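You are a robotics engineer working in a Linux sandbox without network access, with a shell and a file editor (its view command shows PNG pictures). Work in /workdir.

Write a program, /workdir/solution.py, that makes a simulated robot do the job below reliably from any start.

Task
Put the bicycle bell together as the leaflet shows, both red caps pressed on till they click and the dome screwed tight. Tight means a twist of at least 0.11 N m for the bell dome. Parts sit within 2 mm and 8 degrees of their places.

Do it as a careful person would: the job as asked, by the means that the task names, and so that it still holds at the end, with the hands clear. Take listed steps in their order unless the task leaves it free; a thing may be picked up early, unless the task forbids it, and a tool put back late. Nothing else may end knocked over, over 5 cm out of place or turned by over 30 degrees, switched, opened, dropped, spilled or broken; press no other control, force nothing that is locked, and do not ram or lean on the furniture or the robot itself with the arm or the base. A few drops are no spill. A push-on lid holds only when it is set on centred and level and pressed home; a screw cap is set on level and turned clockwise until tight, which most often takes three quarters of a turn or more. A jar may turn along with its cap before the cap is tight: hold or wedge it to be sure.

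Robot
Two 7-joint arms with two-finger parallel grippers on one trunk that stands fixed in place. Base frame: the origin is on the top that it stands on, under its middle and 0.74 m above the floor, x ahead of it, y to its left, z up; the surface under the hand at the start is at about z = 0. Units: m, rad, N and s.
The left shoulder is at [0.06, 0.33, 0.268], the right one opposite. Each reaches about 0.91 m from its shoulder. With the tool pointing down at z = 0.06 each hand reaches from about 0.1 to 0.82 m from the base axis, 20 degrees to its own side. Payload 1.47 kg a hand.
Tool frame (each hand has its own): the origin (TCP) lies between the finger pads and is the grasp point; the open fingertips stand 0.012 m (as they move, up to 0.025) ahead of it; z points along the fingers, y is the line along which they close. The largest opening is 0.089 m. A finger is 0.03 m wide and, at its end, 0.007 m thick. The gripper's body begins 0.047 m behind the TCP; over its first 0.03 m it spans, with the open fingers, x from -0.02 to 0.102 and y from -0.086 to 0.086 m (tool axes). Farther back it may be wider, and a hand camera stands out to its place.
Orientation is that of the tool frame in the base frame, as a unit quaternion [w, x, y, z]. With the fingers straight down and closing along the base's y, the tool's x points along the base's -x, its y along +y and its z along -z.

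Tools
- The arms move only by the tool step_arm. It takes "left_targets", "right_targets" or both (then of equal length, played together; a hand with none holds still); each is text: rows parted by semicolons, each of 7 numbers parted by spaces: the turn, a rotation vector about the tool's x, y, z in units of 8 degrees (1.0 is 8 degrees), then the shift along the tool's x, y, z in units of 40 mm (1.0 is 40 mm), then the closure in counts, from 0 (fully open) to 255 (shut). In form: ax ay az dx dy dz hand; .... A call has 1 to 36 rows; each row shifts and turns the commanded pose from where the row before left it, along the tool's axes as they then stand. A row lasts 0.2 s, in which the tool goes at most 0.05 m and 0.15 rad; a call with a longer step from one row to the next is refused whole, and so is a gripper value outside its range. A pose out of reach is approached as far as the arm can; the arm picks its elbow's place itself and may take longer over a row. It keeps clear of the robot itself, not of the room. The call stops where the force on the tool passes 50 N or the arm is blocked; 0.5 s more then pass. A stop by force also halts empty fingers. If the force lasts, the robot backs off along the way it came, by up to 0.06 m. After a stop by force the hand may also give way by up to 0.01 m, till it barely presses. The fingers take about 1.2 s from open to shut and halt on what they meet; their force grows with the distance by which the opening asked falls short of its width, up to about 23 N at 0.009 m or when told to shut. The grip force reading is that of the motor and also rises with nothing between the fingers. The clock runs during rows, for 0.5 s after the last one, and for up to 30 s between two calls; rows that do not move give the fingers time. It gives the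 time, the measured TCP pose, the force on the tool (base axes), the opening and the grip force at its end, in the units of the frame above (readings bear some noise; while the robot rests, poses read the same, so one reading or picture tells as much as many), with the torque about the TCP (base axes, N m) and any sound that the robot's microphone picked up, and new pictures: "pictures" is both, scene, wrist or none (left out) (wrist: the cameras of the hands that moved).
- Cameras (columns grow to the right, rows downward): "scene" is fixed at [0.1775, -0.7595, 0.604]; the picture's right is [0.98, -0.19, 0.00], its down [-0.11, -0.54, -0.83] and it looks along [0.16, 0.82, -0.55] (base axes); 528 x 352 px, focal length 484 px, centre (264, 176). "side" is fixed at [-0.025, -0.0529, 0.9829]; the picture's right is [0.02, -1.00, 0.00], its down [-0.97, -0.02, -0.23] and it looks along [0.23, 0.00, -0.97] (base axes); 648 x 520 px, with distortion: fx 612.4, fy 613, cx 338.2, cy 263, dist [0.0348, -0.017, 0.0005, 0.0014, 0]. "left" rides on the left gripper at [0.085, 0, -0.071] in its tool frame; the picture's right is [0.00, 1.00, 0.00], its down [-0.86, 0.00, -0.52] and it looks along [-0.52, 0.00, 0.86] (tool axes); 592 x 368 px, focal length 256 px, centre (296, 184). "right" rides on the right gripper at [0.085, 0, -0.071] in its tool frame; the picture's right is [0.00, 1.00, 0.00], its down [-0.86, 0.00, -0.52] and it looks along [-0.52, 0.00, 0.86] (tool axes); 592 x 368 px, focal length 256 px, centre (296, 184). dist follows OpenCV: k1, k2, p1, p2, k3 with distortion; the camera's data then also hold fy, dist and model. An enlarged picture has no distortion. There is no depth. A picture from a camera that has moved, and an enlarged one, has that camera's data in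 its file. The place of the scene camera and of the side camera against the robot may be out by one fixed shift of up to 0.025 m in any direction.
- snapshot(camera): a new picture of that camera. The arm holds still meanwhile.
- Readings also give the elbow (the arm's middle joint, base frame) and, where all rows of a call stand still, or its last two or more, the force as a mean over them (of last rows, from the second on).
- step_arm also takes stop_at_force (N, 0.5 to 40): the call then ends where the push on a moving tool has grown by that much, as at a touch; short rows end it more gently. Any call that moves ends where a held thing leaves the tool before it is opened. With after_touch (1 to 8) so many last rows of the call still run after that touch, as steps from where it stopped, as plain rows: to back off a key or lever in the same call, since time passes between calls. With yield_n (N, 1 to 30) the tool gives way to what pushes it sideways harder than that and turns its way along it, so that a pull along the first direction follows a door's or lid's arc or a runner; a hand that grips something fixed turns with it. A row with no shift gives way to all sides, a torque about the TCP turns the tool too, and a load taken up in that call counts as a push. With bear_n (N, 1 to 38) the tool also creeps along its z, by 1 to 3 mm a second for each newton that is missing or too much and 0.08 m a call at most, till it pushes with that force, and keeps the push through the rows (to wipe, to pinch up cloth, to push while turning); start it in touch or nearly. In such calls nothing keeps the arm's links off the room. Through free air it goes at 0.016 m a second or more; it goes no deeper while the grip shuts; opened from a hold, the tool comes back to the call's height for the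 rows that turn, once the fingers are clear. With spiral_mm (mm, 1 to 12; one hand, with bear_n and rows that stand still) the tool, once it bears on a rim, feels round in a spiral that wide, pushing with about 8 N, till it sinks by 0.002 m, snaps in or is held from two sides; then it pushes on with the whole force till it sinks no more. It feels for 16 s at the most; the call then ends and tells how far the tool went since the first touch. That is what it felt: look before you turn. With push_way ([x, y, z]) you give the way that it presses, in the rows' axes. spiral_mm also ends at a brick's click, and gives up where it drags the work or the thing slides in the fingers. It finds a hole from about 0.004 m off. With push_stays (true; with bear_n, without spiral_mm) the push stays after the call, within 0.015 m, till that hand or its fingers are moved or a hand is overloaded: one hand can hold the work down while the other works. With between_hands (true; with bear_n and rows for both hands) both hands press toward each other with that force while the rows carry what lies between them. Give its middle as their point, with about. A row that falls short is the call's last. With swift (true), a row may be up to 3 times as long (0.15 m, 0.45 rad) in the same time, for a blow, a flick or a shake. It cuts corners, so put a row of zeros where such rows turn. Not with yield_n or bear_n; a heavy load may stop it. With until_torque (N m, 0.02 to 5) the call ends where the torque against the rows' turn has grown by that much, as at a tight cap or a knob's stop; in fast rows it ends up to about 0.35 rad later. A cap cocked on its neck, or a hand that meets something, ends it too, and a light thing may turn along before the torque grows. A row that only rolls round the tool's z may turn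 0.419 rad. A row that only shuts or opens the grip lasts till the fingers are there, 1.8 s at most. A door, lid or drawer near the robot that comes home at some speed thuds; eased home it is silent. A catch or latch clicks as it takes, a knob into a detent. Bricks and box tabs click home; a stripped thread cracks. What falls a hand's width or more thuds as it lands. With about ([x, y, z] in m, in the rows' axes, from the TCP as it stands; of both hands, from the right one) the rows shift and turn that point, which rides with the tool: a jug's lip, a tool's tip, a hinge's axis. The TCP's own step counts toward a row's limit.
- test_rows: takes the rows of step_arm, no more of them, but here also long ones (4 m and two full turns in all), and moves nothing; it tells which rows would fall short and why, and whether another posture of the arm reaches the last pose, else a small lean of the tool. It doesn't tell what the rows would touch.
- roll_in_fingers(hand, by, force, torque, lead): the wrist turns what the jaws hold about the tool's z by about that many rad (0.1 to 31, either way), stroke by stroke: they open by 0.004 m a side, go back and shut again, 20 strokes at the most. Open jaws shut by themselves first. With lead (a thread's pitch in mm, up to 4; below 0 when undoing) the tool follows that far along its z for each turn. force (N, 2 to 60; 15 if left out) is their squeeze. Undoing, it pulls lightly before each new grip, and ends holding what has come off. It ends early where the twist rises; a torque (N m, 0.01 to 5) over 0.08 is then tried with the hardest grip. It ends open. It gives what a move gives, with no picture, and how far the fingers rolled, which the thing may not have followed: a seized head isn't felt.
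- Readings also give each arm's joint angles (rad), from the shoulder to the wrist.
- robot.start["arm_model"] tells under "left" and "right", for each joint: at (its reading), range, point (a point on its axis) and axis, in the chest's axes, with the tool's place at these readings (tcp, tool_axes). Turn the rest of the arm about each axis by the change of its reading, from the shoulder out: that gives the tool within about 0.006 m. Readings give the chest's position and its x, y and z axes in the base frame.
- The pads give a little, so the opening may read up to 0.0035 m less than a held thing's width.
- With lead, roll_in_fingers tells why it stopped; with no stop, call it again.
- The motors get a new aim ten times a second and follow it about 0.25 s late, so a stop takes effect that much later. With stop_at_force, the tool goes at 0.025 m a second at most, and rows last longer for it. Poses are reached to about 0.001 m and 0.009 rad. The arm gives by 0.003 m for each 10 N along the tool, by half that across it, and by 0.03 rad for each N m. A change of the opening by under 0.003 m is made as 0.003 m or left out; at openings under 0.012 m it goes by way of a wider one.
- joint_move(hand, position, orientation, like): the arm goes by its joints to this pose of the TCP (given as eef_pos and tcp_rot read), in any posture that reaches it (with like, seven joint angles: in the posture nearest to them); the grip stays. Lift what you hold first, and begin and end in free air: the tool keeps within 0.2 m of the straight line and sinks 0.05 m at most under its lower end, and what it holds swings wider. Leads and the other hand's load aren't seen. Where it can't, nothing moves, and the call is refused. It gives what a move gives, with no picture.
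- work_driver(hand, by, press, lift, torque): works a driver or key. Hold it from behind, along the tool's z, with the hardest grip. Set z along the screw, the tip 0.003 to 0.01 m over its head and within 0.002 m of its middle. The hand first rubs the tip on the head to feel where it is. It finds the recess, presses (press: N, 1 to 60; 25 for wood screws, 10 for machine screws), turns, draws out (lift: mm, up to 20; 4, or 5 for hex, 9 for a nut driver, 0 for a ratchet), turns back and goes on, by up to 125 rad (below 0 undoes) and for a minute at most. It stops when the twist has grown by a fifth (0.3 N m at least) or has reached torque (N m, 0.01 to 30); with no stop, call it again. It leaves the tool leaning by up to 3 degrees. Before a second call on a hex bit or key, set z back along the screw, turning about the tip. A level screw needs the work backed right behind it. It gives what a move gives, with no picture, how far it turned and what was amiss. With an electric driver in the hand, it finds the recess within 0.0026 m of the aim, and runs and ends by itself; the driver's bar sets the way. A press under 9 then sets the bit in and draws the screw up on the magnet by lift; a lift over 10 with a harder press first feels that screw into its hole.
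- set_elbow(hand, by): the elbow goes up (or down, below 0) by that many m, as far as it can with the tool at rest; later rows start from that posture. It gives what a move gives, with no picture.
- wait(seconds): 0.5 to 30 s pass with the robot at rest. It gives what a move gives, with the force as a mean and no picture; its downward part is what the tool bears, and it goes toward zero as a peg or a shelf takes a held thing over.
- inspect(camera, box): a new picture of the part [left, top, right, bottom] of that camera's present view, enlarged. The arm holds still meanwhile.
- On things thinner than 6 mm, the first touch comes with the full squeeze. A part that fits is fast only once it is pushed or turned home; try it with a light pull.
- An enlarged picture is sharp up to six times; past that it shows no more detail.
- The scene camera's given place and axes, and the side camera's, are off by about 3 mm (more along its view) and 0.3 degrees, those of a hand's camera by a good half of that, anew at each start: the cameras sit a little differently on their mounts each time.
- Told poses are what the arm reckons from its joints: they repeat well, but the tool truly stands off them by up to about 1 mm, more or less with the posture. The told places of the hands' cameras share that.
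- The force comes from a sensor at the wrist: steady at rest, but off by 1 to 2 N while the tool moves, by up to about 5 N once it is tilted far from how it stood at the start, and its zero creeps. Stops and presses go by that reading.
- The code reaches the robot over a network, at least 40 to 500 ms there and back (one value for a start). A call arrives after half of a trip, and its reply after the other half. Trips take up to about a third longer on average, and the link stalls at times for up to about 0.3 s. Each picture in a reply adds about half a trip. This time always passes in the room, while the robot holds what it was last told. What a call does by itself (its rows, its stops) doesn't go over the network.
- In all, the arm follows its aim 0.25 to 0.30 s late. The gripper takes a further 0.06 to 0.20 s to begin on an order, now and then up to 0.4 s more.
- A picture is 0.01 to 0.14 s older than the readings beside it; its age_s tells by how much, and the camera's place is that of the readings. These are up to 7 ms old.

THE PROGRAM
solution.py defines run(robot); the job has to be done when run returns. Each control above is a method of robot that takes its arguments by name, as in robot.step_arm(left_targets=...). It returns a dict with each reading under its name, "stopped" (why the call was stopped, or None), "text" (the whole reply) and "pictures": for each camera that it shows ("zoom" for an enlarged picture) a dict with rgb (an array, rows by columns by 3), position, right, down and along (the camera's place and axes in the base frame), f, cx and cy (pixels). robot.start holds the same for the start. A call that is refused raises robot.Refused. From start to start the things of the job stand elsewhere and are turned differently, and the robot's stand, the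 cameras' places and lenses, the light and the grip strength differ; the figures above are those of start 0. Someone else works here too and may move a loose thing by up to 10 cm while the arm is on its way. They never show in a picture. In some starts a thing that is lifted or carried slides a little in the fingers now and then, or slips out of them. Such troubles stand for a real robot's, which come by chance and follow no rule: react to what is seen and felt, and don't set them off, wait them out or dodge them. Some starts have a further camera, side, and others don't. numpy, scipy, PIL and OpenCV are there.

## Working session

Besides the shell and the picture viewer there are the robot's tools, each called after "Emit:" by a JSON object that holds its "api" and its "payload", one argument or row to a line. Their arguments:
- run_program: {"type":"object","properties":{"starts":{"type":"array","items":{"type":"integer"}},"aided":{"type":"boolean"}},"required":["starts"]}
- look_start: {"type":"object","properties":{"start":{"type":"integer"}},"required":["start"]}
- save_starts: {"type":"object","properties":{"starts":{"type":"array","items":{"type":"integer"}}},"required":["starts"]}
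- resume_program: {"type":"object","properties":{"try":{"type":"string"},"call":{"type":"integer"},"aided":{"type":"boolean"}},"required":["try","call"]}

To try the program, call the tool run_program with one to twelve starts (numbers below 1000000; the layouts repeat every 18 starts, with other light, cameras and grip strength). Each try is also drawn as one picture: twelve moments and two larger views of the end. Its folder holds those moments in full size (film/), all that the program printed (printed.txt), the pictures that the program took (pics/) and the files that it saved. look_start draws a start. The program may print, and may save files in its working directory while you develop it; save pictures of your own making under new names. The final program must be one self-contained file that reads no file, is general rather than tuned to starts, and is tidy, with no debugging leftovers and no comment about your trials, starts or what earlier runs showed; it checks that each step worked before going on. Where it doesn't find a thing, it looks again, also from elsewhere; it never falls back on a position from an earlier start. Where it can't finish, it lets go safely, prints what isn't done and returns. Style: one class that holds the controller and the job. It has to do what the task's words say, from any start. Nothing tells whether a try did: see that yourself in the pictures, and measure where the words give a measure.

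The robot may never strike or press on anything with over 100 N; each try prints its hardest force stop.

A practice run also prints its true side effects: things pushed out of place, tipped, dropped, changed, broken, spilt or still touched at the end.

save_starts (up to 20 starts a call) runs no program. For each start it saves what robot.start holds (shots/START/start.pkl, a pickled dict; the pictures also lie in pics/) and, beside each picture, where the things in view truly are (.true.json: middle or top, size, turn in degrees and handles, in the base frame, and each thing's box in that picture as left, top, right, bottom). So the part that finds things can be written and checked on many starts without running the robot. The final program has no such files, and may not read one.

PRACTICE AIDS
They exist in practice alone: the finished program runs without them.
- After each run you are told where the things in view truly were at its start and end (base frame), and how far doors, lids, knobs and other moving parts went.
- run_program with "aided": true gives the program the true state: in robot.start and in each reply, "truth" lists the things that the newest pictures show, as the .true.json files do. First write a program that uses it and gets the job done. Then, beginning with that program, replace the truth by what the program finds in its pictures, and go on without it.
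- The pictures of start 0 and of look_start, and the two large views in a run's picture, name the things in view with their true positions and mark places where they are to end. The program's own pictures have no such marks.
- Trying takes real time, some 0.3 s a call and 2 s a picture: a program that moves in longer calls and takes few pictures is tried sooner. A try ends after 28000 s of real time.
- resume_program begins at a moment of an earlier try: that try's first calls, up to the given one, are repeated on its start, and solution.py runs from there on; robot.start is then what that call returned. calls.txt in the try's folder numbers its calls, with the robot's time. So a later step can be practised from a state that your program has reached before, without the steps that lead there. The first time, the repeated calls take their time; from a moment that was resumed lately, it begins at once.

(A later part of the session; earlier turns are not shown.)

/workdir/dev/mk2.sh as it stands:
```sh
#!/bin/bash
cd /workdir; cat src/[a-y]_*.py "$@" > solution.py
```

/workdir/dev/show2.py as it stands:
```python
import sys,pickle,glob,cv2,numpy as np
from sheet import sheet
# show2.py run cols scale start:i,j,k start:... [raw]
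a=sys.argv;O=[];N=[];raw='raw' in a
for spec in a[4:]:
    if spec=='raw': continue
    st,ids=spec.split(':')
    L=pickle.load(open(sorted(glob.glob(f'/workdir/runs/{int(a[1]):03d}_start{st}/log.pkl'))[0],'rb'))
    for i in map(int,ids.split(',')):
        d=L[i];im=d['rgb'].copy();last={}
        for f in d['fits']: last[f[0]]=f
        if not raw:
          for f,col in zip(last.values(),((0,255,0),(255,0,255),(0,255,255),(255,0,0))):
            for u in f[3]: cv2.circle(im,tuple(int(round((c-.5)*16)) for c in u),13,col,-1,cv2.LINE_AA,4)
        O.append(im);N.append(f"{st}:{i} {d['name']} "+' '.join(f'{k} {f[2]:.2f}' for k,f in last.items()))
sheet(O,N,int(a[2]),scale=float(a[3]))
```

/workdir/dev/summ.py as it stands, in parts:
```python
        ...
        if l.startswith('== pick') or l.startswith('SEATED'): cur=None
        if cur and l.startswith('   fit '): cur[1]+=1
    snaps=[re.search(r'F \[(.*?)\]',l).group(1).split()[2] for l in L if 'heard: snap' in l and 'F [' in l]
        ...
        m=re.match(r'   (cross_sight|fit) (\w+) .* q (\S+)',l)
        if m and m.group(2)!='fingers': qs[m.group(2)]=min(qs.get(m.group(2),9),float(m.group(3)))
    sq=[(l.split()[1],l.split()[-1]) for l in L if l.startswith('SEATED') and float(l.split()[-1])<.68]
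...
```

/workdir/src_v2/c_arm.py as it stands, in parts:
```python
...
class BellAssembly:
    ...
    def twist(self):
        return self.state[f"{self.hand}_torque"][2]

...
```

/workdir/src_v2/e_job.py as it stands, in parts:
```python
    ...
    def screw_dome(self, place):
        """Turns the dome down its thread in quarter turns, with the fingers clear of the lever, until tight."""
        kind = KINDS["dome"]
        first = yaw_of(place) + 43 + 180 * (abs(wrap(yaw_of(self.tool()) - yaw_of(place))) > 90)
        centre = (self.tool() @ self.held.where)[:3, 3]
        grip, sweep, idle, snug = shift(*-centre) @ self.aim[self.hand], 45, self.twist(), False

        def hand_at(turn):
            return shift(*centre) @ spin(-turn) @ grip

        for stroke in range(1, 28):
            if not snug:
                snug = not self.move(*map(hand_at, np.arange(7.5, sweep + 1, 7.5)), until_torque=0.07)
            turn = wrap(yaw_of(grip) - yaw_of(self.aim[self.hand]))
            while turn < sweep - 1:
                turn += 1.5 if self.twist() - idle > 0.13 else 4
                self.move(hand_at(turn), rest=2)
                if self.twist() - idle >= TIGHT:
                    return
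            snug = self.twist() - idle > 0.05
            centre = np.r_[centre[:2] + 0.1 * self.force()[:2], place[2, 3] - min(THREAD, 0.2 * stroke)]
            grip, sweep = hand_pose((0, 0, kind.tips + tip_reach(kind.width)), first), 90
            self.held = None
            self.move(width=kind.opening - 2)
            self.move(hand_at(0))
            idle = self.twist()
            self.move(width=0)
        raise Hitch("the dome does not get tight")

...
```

```bash
cd /workdir; awk '/== place gear/{c=1} /== pick rotor/{c=0} c==1' runs/026_start0/trace.txt | cut -c1-170; awk '/== place dome/{c=1} c==1' runs/026_start13/trace.txt | cut -c1-250 | tail -18; cd dev; python3 show2.py 26 2 1 0:$(awk '/== place gear/{c=1} /== pick rotor/{c=0} c==1' ../runs/026_start0/trace.txt | grep -o "fit gear v\[[0-9]*" | grep -o "[0-9]*$" | sed -n '2,3p;6p' | paste -sd,)
```

```text
== place gear [  -5.1    -0.01   19.47  145.25 -105.83   -0.74]
86 move l [195.2  77.5 190. ] -7 err [ 0.   0.2 -0.3] F [-0.1  0.2  0. ] Tz 0.00 w 18.4  
88 swing l [214.8 -13.2 197.1] -72 err [-0.4 -0.  -0.1] F [ 0.   0.3 -0.3] Tz 0.01 w 18.4 [ 64 -15   1 138   0  58  -7]  
90 move l [214.8 -13.2 197.2] -72 err [-0.1 -0.  -0.2] F [ 0.1  0.3 -0.2] Tz 0.01 w 18.4  
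92 move l [236.3 -79.9 133.8] -72 err [ 0.2 -0.   0.6] F [ 0.3  0.1 -0. ] Tz 0.02 w 18.4  
   fit gear v[30] at [234.65 -75.28 114.62] yaw 0.1 tilt 0.2 q 0.79 d [ 0.02  0.    0.01 -0.06  0.16  0.09]
   fit gear v[30] at [234.67 -75.23 114.57] yaw -8.4 tilt 1.1 q 0.28 d [ 0.03  0.06 -0.04 -0.55 -1.12 -2.37]
   fit gear v[30] at [234.62 -75.24 114.57] yaw 8.2 tilt 0.4 q 0.26 d [-0.01  0.04 -0.04 -0.12  0.4   2.22]
   cross_sight stand v[28, 29] at [235.11 -60.05  71.99] yaw -0.1 tilt 0.0 q 0.75 d [ 0.45  0.78 -1.33  0.02  0.04 -0.13]
94 move l [236.8 -79.6 114.2] -72 err [-0.6 -0.2  0.3] F [-0.  -0.  -0.1] Tz 0.01 w 18.4  
98 move l [236.8 -79.6 101.1] -72 err [ 0.8 -0.3 -1. ] F [ 2.8 -0.9 -1.7] Tz 0.01 w 18.4  
   fit gear v[31] at [235.6  -75.71  83.25] yaw 0.0 tilt 0.2 q 0.76 d [ 0.03 -0.07  0.07 -0.18 -0.11 -0.08]
   fit gear v[31] at [235.57 -75.55  83.1 ] yaw -7.5 tilt 1.3 q 0.31 d [ 0.    0.1  -0.09 -1.22 -0.29 -1.65]
   fit gear v[31] at [235.56 -75.58  83.11] yaw 8.2 tilt 1.2 q 0.31 d [ 0.    0.06 -0.08 -1.15 -0.15  2.06]
100 move l [236.8 -79.6 102. ] -72 err [ 0.8 -0.2 -0.1] F [ 4.1 -1.1  0.7] Tz 0.01 w 18.4  
101 move l [236.8 -79.6 102. ] -72 err [ 0.7 -0.3  0. ] F [ 0.1  0.1 -0.3] Tz 0.02 w 28.4  
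103 move l [236.8 -79.6 133.6] -72 err [-0.3 -0.2 -0.4] F [ 0.3 -0.2 -0.2] Tz 0.02 w 28.4  
   sight gear v[32] at [235.39 -74.92  82.92] yaw 0.2 tilt 0.2 q 0.83 d [ 0.16 -0.36  0.77 -0.04  0.15  0.29]
SEATED gear [ 0.16 -0.36  0.77 -0.04  0.15  0.29] 0.83
668 move l [235.  490.  102.1] 133 err [ 0.  0. -0.] F [ 0.8 -0.5 -0.8] Tz 0.00 w 65.5  
672 move l [234.9 490.  101.9] -137 err [ 0.2 -0.2  0.4] F [ 0.6  0.7 -0.9] Tz -0.01 w 65.5  
674 move l [234.9 490.  101.9] -137 err [ 0.1 -0.3  0.3] F [ 0.7  1.  -1.1] Tz -0.01 w 56.4  
676 move l [234.9 490.  101.9] 133 err [-0.2 -0.2  0.1] F [ 1.5 -0.1 -2. ] Tz 0.03 w 56.4 [ 50 -33 -74 148 138 -50  27] FAIL  stopped in row 4 (left hand): the torque grew by the amount asked; the commanded pose is now the measured one
677 move l [234.9 490.  101.9] -167 err [-0.  -0.2 -0.1] F [ 1.3  1.5 -1.3] Tz 0.07 w 56.4  
678 move l [234.9 490.  101.9] -171 err [-0.  -0.1 -0.3] F [ 0.6  1.3 -0.6] Tz 0.10 w 56.4  
680 move l [234.9 490.  101.9] -175 err [-0.1 -0.1 -0.3] F [ 1.7 -0.8 -4.9] Tz -0.15 w 56.4  
681 move l [234.9 490.  101.9] -179 err [-0.1 -0.1 -0.3] F [ 0.2  0.1 -0.9] Tz 0.04 w 56.4  
683 move l [234.9 490.  101.9] 177 err [-0.2 -0.1 -0.3] F [ 1.4  0.5 -3.6] Tz 0.05 w 56.4  
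684 move l [234.9 490.  101.9] 173 err [-0.5 -0.  -0.4] F [ 0.8 -1.  -4. ] Tz 0.69 w 56.7  
685 move l [234.8 490.  101.9] 173 err [-0.5 -0.  -0.4] F [ 0.8 -1.3 -4.2] Tz 0.67 w 56.7  
686 move l [234.8 490.  101.9] 173 err [-0.4  0.2  0.3] F [ 0.7  0.1 -1.3] Tz 0.00 w 67.6  
689 move l [234.8 490.  147.9] 173 err [0.6 0.1 0.1] F [ 1.1  0.2 -0.7] Tz 0.00 w 67.6  
   sight dome v[116] at [234.95 490.1   78.1 ] yaw -0.0 tilt 0.0 q 0.71 d [ 0.44  0.24  0.61  0.    0.   -0.  ]
SEATED dome [ 0.44  0.24  0.61  0.    0.   -0.  ] 0.71
690 move l [234.8 490.  190. ] 173 err [ 0.5  0.1 -0.2] F [ 1.  -0.  -0.8] Tz 0.00 w 67.6  
699 swing l [330. 250. 290.] -0 err [ 0.3 -0.4 -0.1] F [-1.   0.2 -0.7] Tz 0.02 w 67.6 [ 16 -39   1 141   0  79  16]  
701 swing l [300. 370. 520.] -0 err [-0.4 -0.1 -0.3] F [-0.8 -0.  -0.7] Tz 0.00 w 67.6 [ -9 -31   0  95   0 116 -10]  
```

View /workdir/v/a.png

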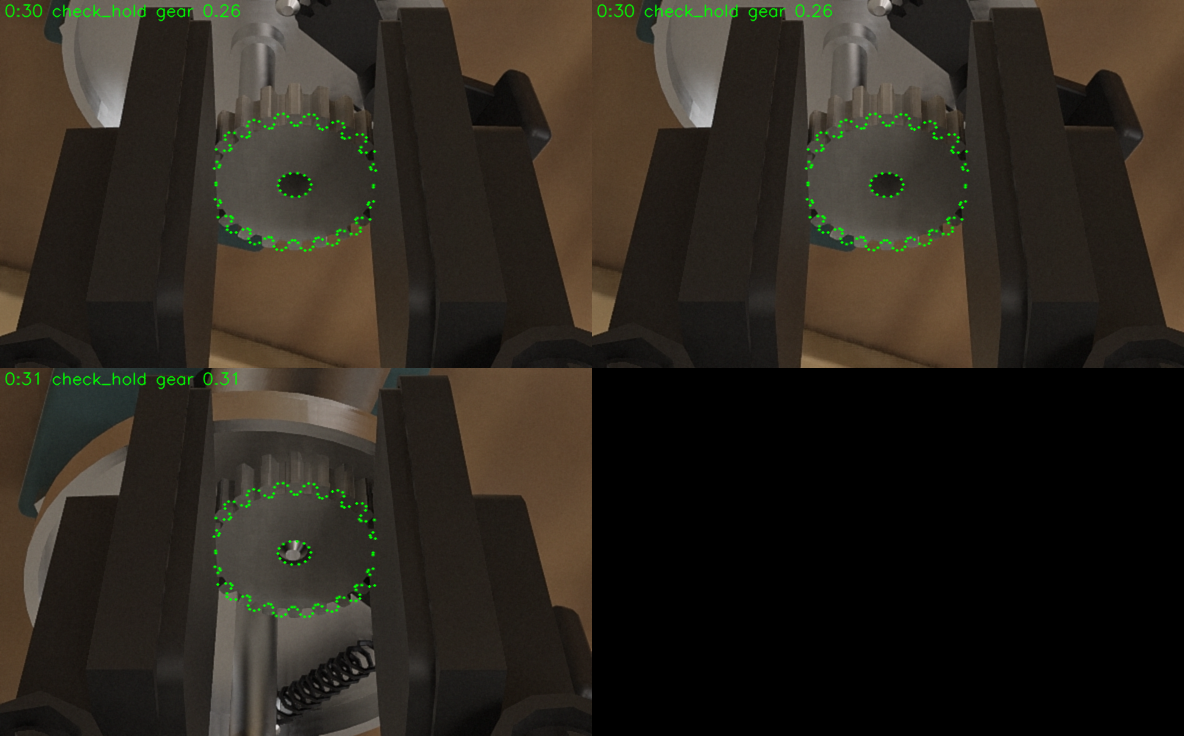

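```bash
cd /workdir; python3 - <<'EOF'
s=open('src/e_job.py').read()
s=s.replace("turn += 1.5 if self.twist() - idle > 0.13 else 4","turn += 1.5")
open('src/e_job.py','w').write(s)
s=open('dev/summ.py').read()
s=s.replace("if cur and l.startswith('   fit '): cur[1]+=1","if cur and l.startswith('   fit ') and not L[i-1].startswith('   fit '): cur[1]+=1")
s=s.replace("if m and m.group(2)!='fingers':","if m and m.group(2)!='fingers' and m.groups()[:2]!=('fit','gear'):")
open('dev/summ.py','w').write(s)
EOF
dev/mk2.sh dev/dbg.py
```

```text
(no output)
```

Emit:
{"api": "run_program", "payload": {
  "starts": [200,203,204,205,206,209,213,214,217,226,229,233]
}}

```text
start 200: the program ran to its end; ended at 341 s after 324 calls; force stops 0; side effects: none; picture: runs/027_start200/film.png
truly, at the start (base frame, m): thumb lever middle [0.232, 0.093, 0.027], turned -98.0 degrees; white gear middle [0.172, 0.104, 0.025], turned -98.0 degrees; yellow striker rotor middle [0.124, 0.111, 0.029], turned -98.0 degrees; brass striker ring middle [0.285, -0.182, 0.024], turned -87.0 degrees; brass striker ring middle [0.288, -0.234, 0.024], turned -87.0 degrees; red peg cap middle [0.239, -0.184, 0.024], turned -87.0 degrees; red peg cap middle [0.242, -0.236, 0.024], turned -87.0 degrees; bell dome middle [0.068, -0.106, 0.015], turned 142.0 degrees; rusty sprocket middle [0.293, -0.372, 0.026], turned -90.0 degrees; black sprocket middle [0.217, -0.336, 0.026], turned -90.0 degrees; red knurled ring middle [0.293, -0.452, 0.026], turned -90.0 degrees; gold sprocket middle [0.217, -0.412, 0.026], turned -90.0 degrees; dome board middle [0.302, -0.207, 0.013], turned -87.0 degrees; sprocket board middle [0.255, -0.412, 0.014], turned -90.0 degrees; bell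 leaflet middle [0.537, -0.085, 0.133], turned -81.0 degrees; new silver sprocket middle [0.217, -0.488, 0.026], turned -90.0 degrees
truly, at the end (base frame, m): thumb lever middle [0.194, 0.124, 0.012], turned -158.0 degrees; white gear middle [0.171, 0.104, 0.025], turned -97.0 degrees; yellow striker rotor middle [0.124, 0.111, 0.029], turned -98.0 degrees; brass striker ring middle [0.285, -0.182, 0.024], turned -87.0 degrees; brass striker ring middle [0.288, -0.234, 0.024], turned -87.0 degrees; red peg cap middle [0.239, -0.184, 0.024], turned -87.0 degrees; red peg cap middle [0.242, -0.236, 0.024], turned -87.0 degrees; bell dome middle [0.068, -0.106, 0.015], turned 142.0 degrees
Hitch: the lever has slipped out of the fingers.
Hitch: the lever is not to be seen.
Hitch: the lever is not to be seen.
Hitch: the lever is not to be seen.
Hitch: the lever is not to be seen.
Hitch: the lever is not to be seen.
Stopped: the lever could not be fitted. Not done: lever, gear, rotor, ring, ring, cap, cap, dome.

start 203: the program ran to its end; ended at 295 s after 342 calls; force stops 0; side effects: none; picture: runs/027_start203/film.png
truly, at the start (base frame, m): thumb lever middle [0.245, 0.079, 0.027], turned -101.0 degrees; white gear middle [0.185, 0.094, 0.025], turned -101.0 degrees; yellow striker rotor middle [0.138, 0.103, 0.029], turned -101.0 degrees; brass striker ring middle [0.224, -0.182, 0.024], turned -92.0 degrees; brass striker ring middle [0.223, -0.234, 0.024], turned -92.0 degrees; red peg cap middle [0.178, -0.181, 0.024], turned -92.0 degrees; red peg cap middle [0.177, -0.233, 0.024], turned -92.0 degrees; bell dome middle [0.35, 0.013, 0.015], turned -156.0 degrees; bell leaflet middle [0.536, -0.158, 0.133], turned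 -90.0 degrees; rusty sprocket middle [0.293, -0.372, 0.026], turned -90.0 degrees; black sprocket middle [0.217, -0.336, 0.026], turned -90.0 degrees; dome board middle [0.239, -0.209, 0.013], turned -92.0 degrees; gold sprocket middle [0.217, -0.412, 0.026], turned -90.0 degrees; red knurled ring middle [0.293, -0.452, 0.026], turned -90.0 degrees; sprocket board middle [0.255, -0.412, 0.014], turned -90.0 degrees
truly, at the end (base frame, m): thumb lever middle [0.212, -0.064, 0.079], turned -92.0 degrees; white gear middle [0.235, -0.074, 0.077], turned -116.0 degrees; yellow striker rotor middle [0.19, -0.03, 0.011], turned 12.0 degrees; brass striker ring middle [0.224, -0.182, 0.024], turned -92.0 degrees; brass striker ring middle [0.223, -0.234, 0.024], turned -92.0 degrees; red peg cap middle [0.178, -0.181, 0.024], turned -92.0 degrees; red peg cap middle [0.177, -0.233, 0.024], turned -92.0 degrees; bell dome middle [0.35, 0.013, 0.015], turned -156.0 degrees
Hitch: the gear has slipped out of the fingers.
Hitch: the rotor has slipped out of the fingers.
Hitch: the rotor is not to be seen.
Hitch: the rotor is not to be seen.
Hitch: the rotor is not to be seen.
Hitch: the rotor is not to be seen.
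Hitch: the rotor is not to be seen.
Stopped: the rotor could not be fitted. Not done: rotor, ring, ring, cap, cap, dome.

start 204: the program ran to its end; ended at 616 s after 402 calls; force stops 0; side effects: none; picture: runs/027_start204/film.png
truly, at the start (base frame, m): thumb lever middle [0.22, 0.178, 0.027], turned -67.0 degrees; white gear middle [0.162, 0.155, 0.025], turned -67.0 degrees; yellow striker rotor middle [0.118, 0.136, 0.029], turned -67.0 degrees; brass striker ring middle [0.212, -0.09, 0.024], turned -95.0 degrees; brass striker ring middle [0.207, -0.141, 0.024], turned -95.0 degrees; red peg cap middle [0.166, -0.085, 0.024], turned -95.0 degrees; red peg cap middle [0.162, -0.137, 0.024], turned -95.0 degrees; bell dome middle [0.327, 0.011, 0.015], turned 28.0 degrees; bell leaflet middle [0.515, -0.049, 0.133], turned -83.0 degrees; rusty sprocket middle [0.293, -0.272, 0.026], turned -90.0 degrees; black sprocket middle [0.217, -0.236, 0.026], turned -90.0 degrees; red knurled ring middle [0.293, -0.352, 0.026], turned -90.0 degrees; dome board middle [0.226, -0.117, 0.013], turned -95.0 degrees; sprocket board middle [0.255, -0.312, 0.014], turned -90.0 degrees; gold sprocket middle [0.217, -0.312, 0.026], turned -90.0 degrees; new silver sprocket middle [0.217, -0.388, 0.026], turned -90.0 degrees
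truly, at the end (base frame, m): thumb lever middle [0.212, 0.036, 0.079], turned -91.0 degrees; white gear middle [0.235, 0.026, 0.077], turned -162.0 degrees; yellow striker rotor middle [0.235, 0.04, 0.084], turned 90.0 degrees; brass striker ring middle [0.235, 0.026, 0.087], turned -153.0 degrees; brass striker ring middle [0.236, 0.055, 0.087], turned -2.0 degrees; red peg cap middle [0.235, 0.056, 0.093], turned -118.0 degrees; red peg cap middle [0.235, 0.025, 0.093], turned -145.0 degrees; bell dome middle [0.235, 0.04, 0.094], turned -109.0 degrees
The bell is put together.

start 205: the program ran to its end; ended at 399 s after 349 calls; force stops 0; side effects: none; picture: runs/027_start205/film.png
truly, at the start (base frame, m): thumb lever middle [0.291, 0.131, 0.027], turned -69.0 degrees; white gear middle [0.233, 0.111, 0.025], turned -69.0 degrees; yellow striker rotor middle [0.188, 0.094, 0.029], turned -69.0 degrees; brass striker ring middle [0.248, -0.193, 0.024], turned -93.0 degrees; brass striker ring middle [0.246, -0.245, 0.024], turned -93.0 degrees; red peg cap middle [0.202, -0.191, 0.024], turned -93.0 degrees; red peg cap middle [0.2, -0.243, 0.024], turned -93.0 degrees; bell dome middle [0.081, -0.164, 0.015], turned -27.0 degrees; bell leaflet middle [0.515, 0.009, 0.133], turned -101.0 degrees; dome board middle [0.263, -0.22, 0.013], turned -93.0 degrees; rusty sprocket middle [0.293, -0.372, 0.026], turned -90.0 degrees; black sprocket middle [0.217, -0.336, 0.026], turned -90.0 degrees; gear board middle [0.244, 0.116, 0.014], turned -69.0 degrees; gold sprocket middle [0.217, -0.412, 0.026], turned -90.0 degrees; red knurled ring middle [0.293, -0.452, 0.026], turned -90.0 degrees; sprocket board middle [0.255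, -0.412, 0.014], turned -90.0 degrees
truly, at the end (base frame, m): thumb lever middle [0.291, 0.131, 0.027], turned -69.0 degrees; white gear middle [0.233, 0.111, 0.025], turned -69.0 degrees; yellow striker rotor middle [0.188, 0.094, 0.029], turned -69.0 degrees; brass striker ring middle [0.248, -0.193, 0.024], turned -93.0 degrees; brass striker ring middle [0.246, -0.245, 0.024], turned -93.0 degrees; red peg cap middle [0.202, -0.191, 0.024], turned -93.0 degrees; red peg cap middle [0.2, -0.243, 0.024], turned -93.0 degrees; bell dome middle [0.081, -0.164, 0.015], turned -27.0 degrees
Hitch: the lever is not to be seen.
Hitch: the lever is not to be seen.
Hitch: the lever is not to be seen.
Hitch: the lever is not to be seen.
Hitch: the lever is not to be seen.
Hitch: the lever is not to be seen.
Stopped: the lever could not be fitted. Not done: lever, gear, rotor, ring, ring, cap, cap, dome.

start 206: the program ran to its end; ended at 384 s after 400 calls; force stops 0; side effects: none; picture: runs/027_start206/film.png
truly, at the start (base frame, m): thumb lever middle [0.272, 0.08, 0.027], turned -105.0 degrees; white gear middle [0.214, 0.098, 0.025], turned -105.0 degrees; yellow striker rotor middle [0.167, 0.111, 0.029], turned -105.0 degrees; brass striker ring middle [0.255, -0.161, 0.024], turned -67.0 degrees; brass striker ring middle [0.276, -0.209, 0.024], turned -67.0 degrees; red peg cap middle [0.213, -0.179, 0.024], turned -67.0 degrees; red peg cap middle [0.233, -0.227, 0.024], turned -67.0 degrees; bell dome middle [0.066, -0.088, 0.015], turned -78.0 degrees; rusty sprocket middle [0.293, -0.372, 0.026], turned -90.0 degrees; dome board middle [0.28, -0.179, 0.013], turned -67.0 degrees; black sprocket middle [0.217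, -0.336, 0.026], turned -90.0 degrees; red knurled ring middle [0.293, -0.452, 0.026], turned -90.0 degrees; sprocket board middle [0.255, -0.412, 0.014], turned -90.0 degrees; gold sprocket middle [0.217, -0.412, 0.026], turned -90.0 degrees; bell leaflet middle [0.545, 0.011, 0.133], turned -79.0 degrees; new silver sprocket middle [0.217, -0.488, 0.026], turned -90.0 degrees
truly, at the end (base frame, m): thumb lever middle [0.214, 0.042, 0.014], turned 14.0 degrees; white gear middle [0.214, 0.098, 0.025], turned -105.0 degrees; yellow striker rotor middle [0.167, 0.111, 0.029], turned -105.0 degrees; brass striker ring middle [0.255, -0.161, 0.024], turned -67.0 degrees; brass striker ring middle [0.276, -0.209, 0.024], turned -67.0 degrees; red peg cap middle [0.213, -0.179, 0.024], turned -67.0 degrees; red peg cap middle [0.233, -0.227, 0.024], turned -67.0 degrees; bell dome middle [0.066, -0.088, 0.015], turned -78.0 degrees
Hitch: the lever has slipped out of the fingers.
Hitch: the lever is not to be seen.
Hitch: the lever is not to be seen.
Hitch: the lever is not to be seen.
Hitch: the lever is not to be seen.
Hitch: the lever is not to be seen.
Stopped: the lever could not be fitted. Not done: lever, gear, rotor, ring, ring, cap, cap, dome.

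start 209: the program ran to its end; ended at 749 s after 411 calls; force stops 0; side effects: none; picture: runs/027_start209/film.png
truly, at the start (base frame, m): thumb lever middle [0.287, 0.141, 0.027], turned -74.0 degrees; white gear middle [0.227, 0.125, 0.025], turned -74.0 degrees; yellow striker rotor middle [0.181, 0.112, 0.029], turned -74.0 degrees; brass striker ring middle [0.159, -0.148, 0.024], turned -113.0 degrees; brass striker ring middle [0.139, -0.196, 0.024], turned -113.0 degrees; red peg cap middle [0.117, -0.13, 0.024], turned -113.0 degrees; red peg cap middle [0.097, -0.178, 0.024], turned -113.0 degrees; bell dome middle [0.32, -0.125, 0.015], turned -123.0 degrees; rusty sprocket middle [0.293, -0.372, 0.026], turned -90.0 degrees; black sprocket middle [0.217, -0.336, 0.026], turned -90.0 degrees; red knurled ring middle [0.293, -0.452, 0.026], turned -90.0 degrees; bell leaflet middle [0.546, -0.053, 0.133], turned -83.0 degrees; gold sprocket middle [0.217, -0.412, 0.026], turned -90.0 degrees; sprocket board middle [0.255, -0.412, 0.014], turned -90.0 degrees; dome board middle [0.164, -0.178, 0.013], turned -113.0 degrees; new silver sprocket middle [0.217, -0.488, 0.026], turned -90.0 degrees
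truly, at the end (base frame, m): thumb lever middle [0.212, -0.064, 0.079], turned -90.0 degrees; white gear middle [0.235, -0.074, 0.077], turned -161.0 degrees; yellow striker rotor middle [0.235, -0.06, 0.084], turned -88.0 degrees; brass striker ring middle [0.235, -0.074, 0.087], turned 155.0 degrees; brass striker ring middle [0.234, -0.045, 0.087], turned 58.0 degrees; red peg cap middle [0.236, -0.075, 0.093], turned -40.0 degrees; red peg cap middle [0.234, -0.044, 0.093], turned 177.0 degrees; bell dome middle [0.235, -0.06, 0.094], turned -69.0 degrees
The bell is put together.

start 213: the program ran to its end; ended at 659 s after 415 calls; force stops 0; side effects: none; picture: runs/027_start213/film.png
truly, at the start (base frame, m): thumb lever middle [0.284, 0.18, 0.027], turned -84.0 degrees; white gear middle [0.222, 0.177, 0.025], turned -84.0 degrees; yellow striker rotor middle [0.175, 0.172, 0.029], turned -84.0 degrees; brass striker ring middle [0.287, -0.102, 0.024], turned -91.0 degrees; brass striker ring middle [0.286, -0.154, 0.024], turned -91.0 degrees; red peg cap middle [0.241, -0.101, 0.024], turned -91.0 degrees; red peg cap middle [0.24, -0.153, 0.024], turned -91.0 degrees; bell dome middle [0.39, -0.021, 0.015], turned 170.0 degrees; dome board middle [0.302, -0.129, 0.013], turned -91.0 degrees; bell leaflet middle [0.548, 0.017, 0.133], turned -92.0 degrees; rusty sprocket middle [0.293, -0.272, 0.026], turned -90.0 degrees; black sprocket middle [0.217, -0.236, 0.026], turned -90.0 degrees; gear board middle [0.234, 0.178, 0.014], turned -84.0 degrees; red knurled ring middle [0.293, -0.352, 0.026], turned -90.0 degrees; gold sprocket middle [0.217, -0.312, 0.026], turned -90.0 degrees; sprocket board middle [0.255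, -0.312, 0.014], turned -90.0 degrees
truly, at the end (base frame, m): thumb lever middle [0.212, 0.036, 0.079], turned -89.0 degrees; white gear middle [0.235, 0.026, 0.077], turned -162.0 degrees; yellow striker rotor middle [0.235, 0.04, 0.084], turned 90.0 degrees; brass striker ring middle [0.235, 0.024, 0.087], turned -138.0 degrees; brass striker ring middle [0.235, 0.055, 0.087], turned 18.0 degrees; red peg cap middle [0.235, 0.056, 0.093], turned -115.0 degrees; red peg cap middle [0.235, 0.025, 0.093], turned -114.0 degrees; bell dome middle [0.235, 0.04, 0.094], turned -11.0 degrees
The bell is put together.

start 214: the program ran to its end; ended at 566 s after 395 calls; force stops 0; side effects: none; picture: runs/027_start214/film.png
truly, at the start (base frame, m): thumb lever middle [0.327, 0.109, 0.027], turned -95.0 degrees; white gear middle [0.266, 0.116, 0.025], turned -95.0 degrees; yellow striker rotor middle [0.218, 0.12, 0.029], turned -95.0 degrees; brass striker ring middle [0.176, -0.172, 0.024], turned -104.0 degrees; brass striker ring middle [0.163, -0.222, 0.024], turned -104.0 degrees; red peg cap middle [0.131, -0.16, 0.024], turned -104.0 degrees; red peg cap middle [0.119, -0.211, 0.024], turned -104.0 degrees; bell dome middle [0.329, 0.002, 0.015], turned -153.0 degrees; bell leaflet middle [0.53, -0.029, 0.133], turned -93.0 degrees; rusty sprocket middle [0.293, -0.372, 0.026], turned -90.0 degrees; black sprocket middle [0.217, -0.336, 0.026], turned -90.0 degrees; red knurled ring middle [0.293, -0.452, 0.026], turned -90.0 degrees; gold sprocket middle [0.217, -0.412, 0.026], turned -90.0 degrees; sprocket board middle [0.255, -0.412, 0.014], turned -90.0 degrees; dome board middle [0.185, -0.201, 0.013], turned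 -104.0 degrees; gear board middle [0.278, 0.115, 0.014], turned -95.0 degrees
truly, at the end (base frame, m): thumb lever middle [0.212, -0.064, 0.079], turned -89.0 degrees; white gear middle [0.235, -0.074, 0.077], turned -161.0 degrees; yellow striker rotor middle [0.235, -0.06, 0.084], turned -93.0 degrees; brass striker ring middle [0.235, -0.075, 0.087], turned 157.0 degrees; brass striker ring middle [0.236, -0.044, 0.087], turned 46.0 degrees; red peg cap middle [0.234, -0.075, 0.093], turned -104.0 degrees; red peg cap middle [0.236, -0.044, 0.093], turned 115.0 degrees; bell dome middle [0.235, -0.06, 0.094], turned -173.0 degrees
The bell is put together.

start 217: the program ran to its end; ended at 342 s after 319 calls; force stops 0; side effects: none; picture: runs/027_start217/film.png
truly, at the start (base frame, m): thumb lever middle [0.272, 0.14, 0.027], turned -72.0 degrees; white gear middle [0.212, 0.123, 0.025], turned -72.0 degrees; yellow striker rotor middle [0.167, 0.109, 0.029], turned -72.0 degrees; brass striker ring middle [0.219, -0.181, 0.024], turned -99.0 degrees; brass striker ring middle [0.211, -0.232, 0.024], turned -99.0 degrees; red peg cap middle [0.174, -0.174, 0.024], turned -99.0 degrees; red peg cap middle [0.165, -0.225, 0.024], turned -99.0 degrees; bell dome middle [0.13, -0.027, 0.015], turned 137.0 degrees; bell leaflet middle [0.533, 0.045, 0.133], turned -99.0 degrees; gear board middle [0.224, 0.127, 0.014], turned -72.0 degrees; rusty sprocket middle [0.293, -0.372, 0.026], turned -90.0 degrees; black sprocket middle [0.217, -0.336, 0.026], turned -90.0 degrees; dome board middle [0.231, -0.209, 0.013], turned -99.0 degrees; gold sprocket middle [0.217, -0.412, 0.026], turned -90.0 degrees; red knurled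 ring middle [0.293, -0.452, 0.026], turned -90.0 degrees; sprocket board middle [0.255, -0.412, 0.014], turned -90.0 degrees
truly, at the end (base frame, m): thumb lever middle [0.218, 0.036, 0.002], turned -23.0 degrees; white gear middle [0.212, 0.123, 0.025], turned -72.0 degrees; yellow striker rotor middle [0.167, 0.109, 0.029], turned -72.0 degrees; brass striker ring middle [0.219, -0.181, 0.024], turned -99.0 degrees; brass striker ring middle [0.211, -0.232, 0.024], turned -99.0 degrees; red peg cap middle [0.174, -0.174, 0.024], turned -99.0 degrees; red peg cap middle [0.165, -0.225, 0.024], turned -99.0 degrees; bell dome middle [0.13, -0.027, 0.015], turned 137.0 degrees
Hitch: the lever has slipped out of the fingers.
Hitch: the lever is not to be seen.
Hitch: the lever is not to be seen.
Hitch: the lever is not to be seen.
Hitch: the lever is not to be seen.
Hitch: the lever is not to be seen.
Stopped: the lever could not be fitted. Not done: lever, gear, rotor, ring, ring, cap, cap, dome.

start 226: the program ran to its end; ended at 637 s after 412 calls; force stops 0; side effects: none; picture: runs/027_start226/film.png
truly, at the start (base frame, m): thumb lever middle [0.25, 0.61, 0.027], turned -78.0 degrees; white gear middle [0.189, 0.599, 0.025], turned -78.0 degrees; yellow striker rotor middle [0.142, 0.59, 0.029], turned -78.0 degrees; brass striker ring middle [0.28, 0.309, 0.024], turned -84.0 degrees; brass striker ring middle [0.286, 0.258, 0.024], turned -84.0 degrees; red peg cap middle [0.234, 0.305, 0.024], turned -84.0 degrees; red peg cap middle [0.24, 0.253, 0.024], turned -84.0 degrees; bell dome middle [0.358, 0.358, 0.021], turned -138.0 degrees; bell leaflet middle [0.545, 0.425, 0.133], turned -83.0 degrees; cassette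 leaflet middle [0.504, -0.12, 0.133], turned -90.0 degrees; red knurled ring middle [0.293, 0.048, 0.026], turned -90.0 degrees; rusty sprocket middle [0.293, 0.128, 0.026], turned -90.0 degrees; dome board middle [0.299, 0.285, 0.013], turned -84.0 degrees; gold sprocket middle [0.217, 0.088, 0.026], turned -90.0 degrees; sprocket board middle [0.255, 0.088, 0.014], turned -90.0 degrees; black sprocket middle [0.217, 0.164, 0.026], turned -90.0 degrees
truly, at the end (base frame, m): thumb lever middle [0.212, 0.436, 0.079], turned -90.0 degrees; white gear middle [0.235, 0.426, 0.077], turned -162.0 degrees; yellow striker rotor middle [0.235, 0.44, 0.084], turned -89.0 degrees; brass striker ring middle [0.236, 0.425, 0.087], turned -127.0 degrees; brass striker ring middle [0.234, 0.455, 0.087], turned 18.0 degrees; red peg cap middle [0.235, 0.425, 0.093], turned -35.0 degrees; red peg cap middle [0.235, 0.456, 0.093], turned -11.0 degrees; bell dome middle [0.235, 0.44, 0.094], turned -132.0 degrees
The bell is put together.

start 229: the program ran to its end; ended at 334 s after 310 calls; force stops 0; side effects: none; picture: runs/027_start229/film.png
truly, at the start (base frame, m): thumb lever middle [0.293, 0.657, 0.027], turned -71.0 degrees; white gear middle [0.234, 0.639, 0.025], turned -71.0 degrees; yellow striker rotor middle [0.188, 0.624, 0.029], turned -71.0 degrees; brass striker ring middle [0.27, 0.359, 0.024], turned -84.0 degrees; brass striker ring middle [0.276, 0.307, 0.024], turned -84.0 degrees; red peg cap middle [0.224, 0.354, 0.024], turned -84.0 degrees; red peg cap middle [0.23, 0.302, 0.024], turned -84.0 degrees; bell dome middle [0.13, 0.455, 0.015], turned -179.0 degrees; cassette leaflet middle [0.504, -0.07, 0.133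], turned -90.0 degrees; red knurled ring middle [0.293, 0.098, 0.026], turned -90.0 degrees; gear board middle [0.245, 0.643, 0.014], turned -71.0 degrees; rusty sprocket middle [0.293, 0.178, 0.026], turned -90.0 degrees; new silver sprocket middle [0.217, 0.062, 0.026], turned -90.0 degrees; sprocket board middle [0.255, 0.138, 0.014], turned -90.0 degrees; gold sprocket middle [0.217, 0.138, 0.026], turned -90.0 degrees; black sprocket middle [0.217, 0.214, 0.026], turned -90.0 degrees
truly, at the end (base frame, m): thumb lever middle [0.35, 0.665, 0.007], turned 160.0 degrees; white gear middle [0.234, 0.639, 0.025], turned -71.0 degrees; yellow striker rotor middle [0.188, 0.624, 0.029], turned -71.0 degrees; brass striker ring middle [0.27, 0.359, 0.024], turned -84.0 degrees; brass striker ring middle [0.276, 0.307, 0.024], turned -84.0 degrees; red peg cap middle [0.224, 0.354, 0.024], turned -84.0 degrees; red peg cap middle [0.23, 0.302, 0.024], turned -84.0 degrees; bell dome middle [0.13, 0.455, 0.015], turned -179.0 degrees
Hitch: the lever has slipped out of the fingers.
Hitch: the lever is not to be seen.
Hitch: the lever is not to be seen.
Hitch: the lever is not to be seen.
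Hitch: the lever is not to be seen.
Hitch: the lever is not to be seen.
Stopped: the lever could not be fitted. Not done: lever, gear, rotor, ring, ring, cap, cap, dome.

start 233: the program ran to its end; ended at 566 s after 405 calls; force stops 0; side effects: none; picture: runs/027_start233/film.png
truly, at the start (base frame, m): thumb lever middle [0.331, 0.186, 0.027], turned -97.0 degrees; white gear middle [0.27, 0.196, 0.025], turned -97.0 degrees; yellow striker rotor middle [0.222, 0.202, 0.029], turned -97.0 degrees; brass striker ring middle [0.271, -0.088, 0.024], turned -96.0 degrees; brass striker ring middle [0.266, -0.14, 0.024], turned -96.0 degrees; red peg cap middle [0.225, -0.083, 0.024], turned -96.0 degrees; red peg cap middle [0.22, -0.135, 0.024], turned -96.0 degrees; bell dome middle [0.103, 0.024, 0.015], turned 59.0 degrees; bell leaflet middle [0.522, -0.025, 0.133], turned -88.0 degrees; dome board middle [0.284, -0.116, 0.013], turned -96.0 degrees; rusty sprocket middle [0.293, -0.272, 0.026], turned -90.0 degrees; black sprocket middle [0.217, -0.236, 0.026], turned -90.0 degrees; gear board middle [0.282, 0.194, 0.014], turned -97.0 degrees; red knurled ring middle [0.293, -0.352, 0.026], turned -90.0 degrees; gold sprocket middle [0.217, -0.312, 0.026], turned -90.0 degrees; sprocket board middle [0.255, -0.312, 0.014], turned -90.0 degrees
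truly, at the end (base frame, m): thumb lever middle [0.212, 0.036, 0.079], turned -91.0 degrees; white gear middle [0.235, 0.026, 0.077], turned -162.0 degrees; yellow striker rotor middle [0.235, 0.04, 0.084], turned -92.0 degrees; brass striker ring middle [0.234, 0.025, 0.087], turned -123.0 degrees; brass striker ring middle [0.236, 0.055, 0.087], turned -2.0 degrees; red peg cap middle [0.234, 0.024, 0.093], turned -119.0 degrees; red peg cap middle [0.236, 0.055, 0.093], turned -97.0 degrees; bell dome middle [0.235, 0.04, 0.094], turned 25.0 degrees
The bell is put together.
```

```bash
cd /workdir; for s in 200 203 206 217 229; do echo "## $s"; grep -B5 -A1 "slipped" runs/027_start$s/trace.txt | grep -v "^   \|^--" | cut -c1-130; done; grep -h -B1 -A3 "left the tool" runs/027_start200/calls.txt | cut -c1-400 | head; head -c 600 runs/027_start200/calls.txt
```

```text
## 200
46 move r [217.6 101.1  72.8] 72 err [-0.2  0.4 -0. ] F [-0.4 -0.2 -0.4] Tz 0.00 w 16.0  
48 move r [217.6 101.1  52.8] 72 err [-0.2  0.2 -0. ] F [-0.3 -0.1 -0.6] Tz 0.00 w 16.0  
50 move r [217.6 101.1  52.8] 72 err [ 0.2 -0.2  0. ] F [-0.1 -0.1 -0.4] Tz 0.00 w 4.3  
52 move r [217.6 101.1  72.8] 72 err [0.1 0.  0.1] F [-0.5 -0.3 -0. ] Tz -0.01 w 4.3  
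HITCH the lever has slipped out of the fingers
55 move r [207.   71.5 140. ] 72 err [-0.   0.   0.2] F [-0.2  0.2 -0.1] Tz -0.01 w 0.0  
## 203
73 move r [192.4  92.4  49. ] 169 err [ 0.  -0.1  0. ] F [ 0.4  0.1 -0.3] Tz -0.01 w 18.3  
75 move r [192.5  92.4  69. ] 169 err [ 0.2 -0.2 -0.3] F [0.3 0.  0.1] Tz 0.00 w 18.3  
HITCH the gear has slipped out of the fingers
77 move r [194.8  92.  140. ] 168 err [ 0.2  0.2 -0.4] F [ 0.2  0.2 -0.3] Tz -0.01 w 0.0  
144 move r [138.6 102.5  72.9] 79 err [-0.5  0.1  0.4] F [-0.1 -0.3 -0.1] Tz 0.00 w 12.1  
146 move r [125.6  33.  147.6] 79 err [0.4 0.  0.5] F [ 0.  -0.3 -0.1] Tz -0.01 w 12.1  
== place rotor [  -0.25    0.05   16.57 -126.79 -127.38   -0.94]
148 move r [170.  33. 190.] 79 err [-0.2 -0.2 -0.7] F [-0.1 -0.4 -0.1] Tz 0.00 w 7.7   heard: thud
HITCH the rotor has slipped out of the fingers
151 swing r [ 300. -370.  520.] 0 err [-0.6  0.5 -0.3] F [-0.5  0.  -0.2] Tz 0.00 w 0.0 [ -9 -31  -1  95   0 116  -9]  
## 206
94 move r [202.  -59.1 120.1] 79 err [ 0.2 -0.1  0.4] F [ 0.4 -0.   0.1] Tz 0.01 w 4.9  
97 move r [202.  -59.1 107.6] 79 err [ 0.5 -1.9 -6.1] F [-0.5  0.4 -0.4] Tz -0.01 w 4.9 [ 59 -19  -4 156  16  47 -35] FAIL  stoppe
99 move r [201.9 -59.1 117. ] 79 err [-0.4 -0.4  0.1] F [ 0.2 -0.1  0.3] Tz 0.02 w 4.9  
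100 move r [204.7 -58.4 120.4] 79 err [-0.3 -0.4 -0.2] F [0.1 0.  0.6] Tz 0.00 w 4.9  
HITCH the lever has slipped out of the fingers
103 move r [204.5 -58.6 140. ] 79 err [-0.1 -0.5 -0.3] F [0.3 0.1 0.1] Tz 0.01 w 0.0  
## 217
56 move r [255. 140.  52.] 98 err [-0.1 -0.  -0.1] F [-0.1  0.4  0. ] Tz 0.00 w 4.6  
58 move r [255. 140.  72.] 98 err [0.1 0.1 0.4] F [-0.5  0.4  0.4] Tz 0.00 w 4.6  
61 move r [263.7  71.8 146.4] 98 err [-0.1 -0.  -0.2] F [-0.1  0.7  0. ] Tz 0.00 w 4.6  
== place lever [  0.02  18.31  25.85 127.52 126.39   0.17]
HITCH the lever has slipped out of the fingers
65 swing r [ 300. -370.  520.] 0 err [-0.8  0.4  0.1] F [0.5 0.5 0.2] Tz -0.01 w 0.0 [ -9 -31   0  95   0 116  -9]  
## 229
56 move l [275.8 657.4  71.5] -81 err [0.3 0.4 0.2] F [ 0.6  0.3 -0.4] Tz 0.01 w 16.0  
58 move l [275.8 657.4  51.5] -81 err [-0.1 -0.4 -0.6] F [ 0.6  0.2 -3.4] Tz 0.00 w 16.0  
60 move l [275.8 657.4  51.5] -81 err [-0.2 -0.  -0.1] F [ 0.3  0.2 -0.2] Tz 0.00 w 4.4  
62 move l [275.8 657.4  71.5] -81 err [-0.2  0.   0.2] F [ 0.1  0.2 -0.1] Tz 0.00 w 4.4  
HITCH the lever has slipped out of the fingers
66 move l [338.  646.1 147.1] -81 err [-0.   0.1  0. ] F [ 0.2  0.1 -0.1] Tz 0.00 w 0.0  
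1 1.1 s step_arm
2 4.8 s joint_move
3 5.1 s snapshot
4 6.5 s step_arm
5 9.9 s joint_move
6 10.3 s snapshot
7 12.4 s joint_move
8 14.2 s step_arm
9 14.6 s inspect
10 16.4 s step_arm
11 16.8 s inspect
12 18.6 s step_arm
13 19.8 s joint_move
14 20.1 s snapshot
15 20.8 s inspect
16 22.0 s inspect
17 22.7 s inspect
18 23.3 s inspect
19 24.0 s inspect
20 24.5 s inspect
21 25.1 s inspect
22 26.1 s inspect
23 26.9 s inspect
24 27.8 s inspect
25 30.5 s joint_move
26 32.4 s joint_move
27 34.0 s step_arm
28 34.4 s inspect
29 36.3 s step_arm
30 36.6 s inspect
31 39.2 s joint_move
32 39.5 s test_rows
33 40
```

```bash
cd /workdir; python3 dev/summ.py 27 | cut -c1-260; grep "sight lever" runs/027_start205/trace.txt | head -12 | cut -c1-120
```

```text
start200 tries [] snap [] [] Tz  
    minq {} seat [] turn [] refused 0 noreach 0 press [] ['the lever has slipped out of the fingers', 'the lever is not to be seen', 'the lever is not to be seen', 'the lever is not to be seen', 'the lever is not to be seen', 'the lever is not to be seen']
start203 tries [1, 1, -1] snap [] ['heard: thud'] Tz  
    minq {'lever': 0.62} seat [] turn [] refused 0 noreach 0 press [] ['the gear has slipped out of the fingers', 'the rotor has slipped out of the fingers', 'the rotor is not to be seen', 'the rotor is not to be seen', 'the rotor is not to be seen', 'the roto
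start204 tries [1, 1, 1, 1, 1, 1, 1, 1] snap ['-0.3', '-12.7'] [] Tz ['0.15', '0.13', '0.15', '0.17', '0.19'] 
    minq {'stand': 0.6, 'cap': 0.43} seat [] turn [0, -1] refused 1 noreach 0 press [] []
start205 tries [] snap [] [] Tz  
    minq {} seat [] turn [] refused 12 noreach 0 press [] ['the lever is not to be seen', 'the lever is not to be seen', 'the lever is not to be seen', 'the lever is not to be seen', 'the lever is not to be seen', 'the lever is not to be seen']
start206 tries [7] snap [] [] Tz  
    minq {'lever': 0.37} seat [] turn [] refused 0 noreach 0 press [] ['the lever has slipped out of the fingers', 'the lever is not to be seen', 'the lever is not to be seen', 'the lever is not to be seen', 'the lever is not to be seen', 'the lever is not to 
start209 tries [1, 1, 1, 1, 1, 1, 1, 1] snap ['-16.8', '-8.4'] [] Tz ['0.14', '0.14', '0.15', '0.16', '0.18'] 
    minq {'stand': 0.6, 'ring': 0.6} seat [] turn [2, 0] refused 2 noreach 0 press [] []
start213 tries [1, 2, 3, 1, 1, 1, 1, 1] snap ['-14.9', '-5.5'] [] Tz ['0.12', '0.11', '0.15', '0.15', '0.17'] 
    minq {'stand': 0.59} seat [] turn [0, 1] refused 0 noreach 0 press [] []
start214 tries [2, 1, 2, 1, 1, 1, 1, 1] snap ['-9.9', '-11.5'] [] Tz ['0.13', '0.16', '0.17', '0.17', '0.18'] 
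    minq {'ring': 0.51} seat [] turn [-3, 1] refused 0 noreach 0 press [] []
start217 tries [-1] snap [] [] Tz  
    minq {} seat [] turn [] refused 0 noreach 0 press [] ['the lever has slipped out of the fingers', 'the lever is not to be seen', 'the lever is not to be seen', 'the lever is not to be seen', 'the lever is not to be seen', 'the lever is not to be seen']
start226 tries [1, 1, 1, 1, 1, 1, 1, 1] snap ['-15.', '-6.4'] [] Tz ['0.14', '0.16', '0.15', '0.15', '0.18'] 
    minq {'stand': 0.63} seat [] turn [1, 0] refused 10 noreach 0 press [] []
start229 tries [] snap [] [] Tz  
    minq {} seat [] turn [] refused 0 noreach 0 press [] ['the lever has slipped out of the fingers', 'the lever is not to be seen', 'the lever is not to be seen', 'the lever is not to be seen', 'the lever is not to be seen', 'the lever is not to be seen']
start233 tries [1, 2, 2, 1, 1, 1, 1, 1] snap ['-5.3', '-6.5'] [] Tz ['0.12', '0.13', '0.15', '0.16', '0.18'] 
    minq {'stand': 0.6} seat [] turn [-11, -3, -2] refused 0 noreach 0 press [] []
   sight lever v[13] at [-22.25 -63.79  27.43] yaw 123.7 tilt 0.0 q 0.29 d [ -2.25   1.83   0.43  -0.02  -0.02 123.74]
   sight lever v[14] at [ 13.38 -27.99  25.13] yaw 122.9 tilt 0.1 q 0.41 d [  6.38 -23.86  -1.87   0.1   -0.09 122.87]
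   sight lever v[15] at [ 12.57 -26.78  24.78] yaw 144.7 tilt 0.1 q 0.41 d [  7.07   2.85  -2.22  -0.1   -0.   144.72]
   sight lever v[17] at [-17.85  59.79  26.11] yaw -121.4 tilt 0.0 q 0.34 d [   2.15   -3.49   -0.89    0.03    0.05 -12
   sight lever v[18] at [ 331.15 -309.57   19.09] yaw -71.1 tilt 0.1 q 0.24 d [ 22.65 -24.85  -7.91  -0.02   0.06 -71.12
   sight lever v[19] at [ 237.43 -325.94   24.06] yaw -45.2 tilt 0.0 q 0.33 d [  6.93   0.78  -2.94   0.02   0.04 -45.19
   sight lever v[21] at [ 237.88 -345.31   23.61] yaw -88.7 tilt 0.2 q 0.39 d [ 10.38 -23.79  -3.39  -0.15  -0.06 -88.74
   sight lever v[22] at [ 242.66 -409.78   20.74] yaw -81.0 tilt 0.1 q 0.36 d [ 16.66 -22.25  -6.26  -0.05  -0.05 -81.03
   sight lever v[23] at [ 320.95 -281.2    23.58] yaw 164.0 tilt 0.0 q 0.25 d [  9.45  -3.17  -3.42  -0.01   0.05 163.99
   sight lever v[25] at [ 234.06 -311.95   25.94] yaw -30.0 tilt 0.1 q 0.33 d [  5.06  11.78  -1.06  -0.08  -0.02 -29.98
   sight lever v[26] at [ 231.04 -482.64   25.58] yaw 168.8 tilt 0.1 q 0.33 d [  2.04 -16.42  -1.42  -0.1    0.03 168.84
   sight lever v[27] at [ 317.1  -446.3    20.61] yaw 172.5 tilt 0.0 q 0.32 d [ 17.6  -14.58  -6.39   0.02  -0.04 172.51
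```

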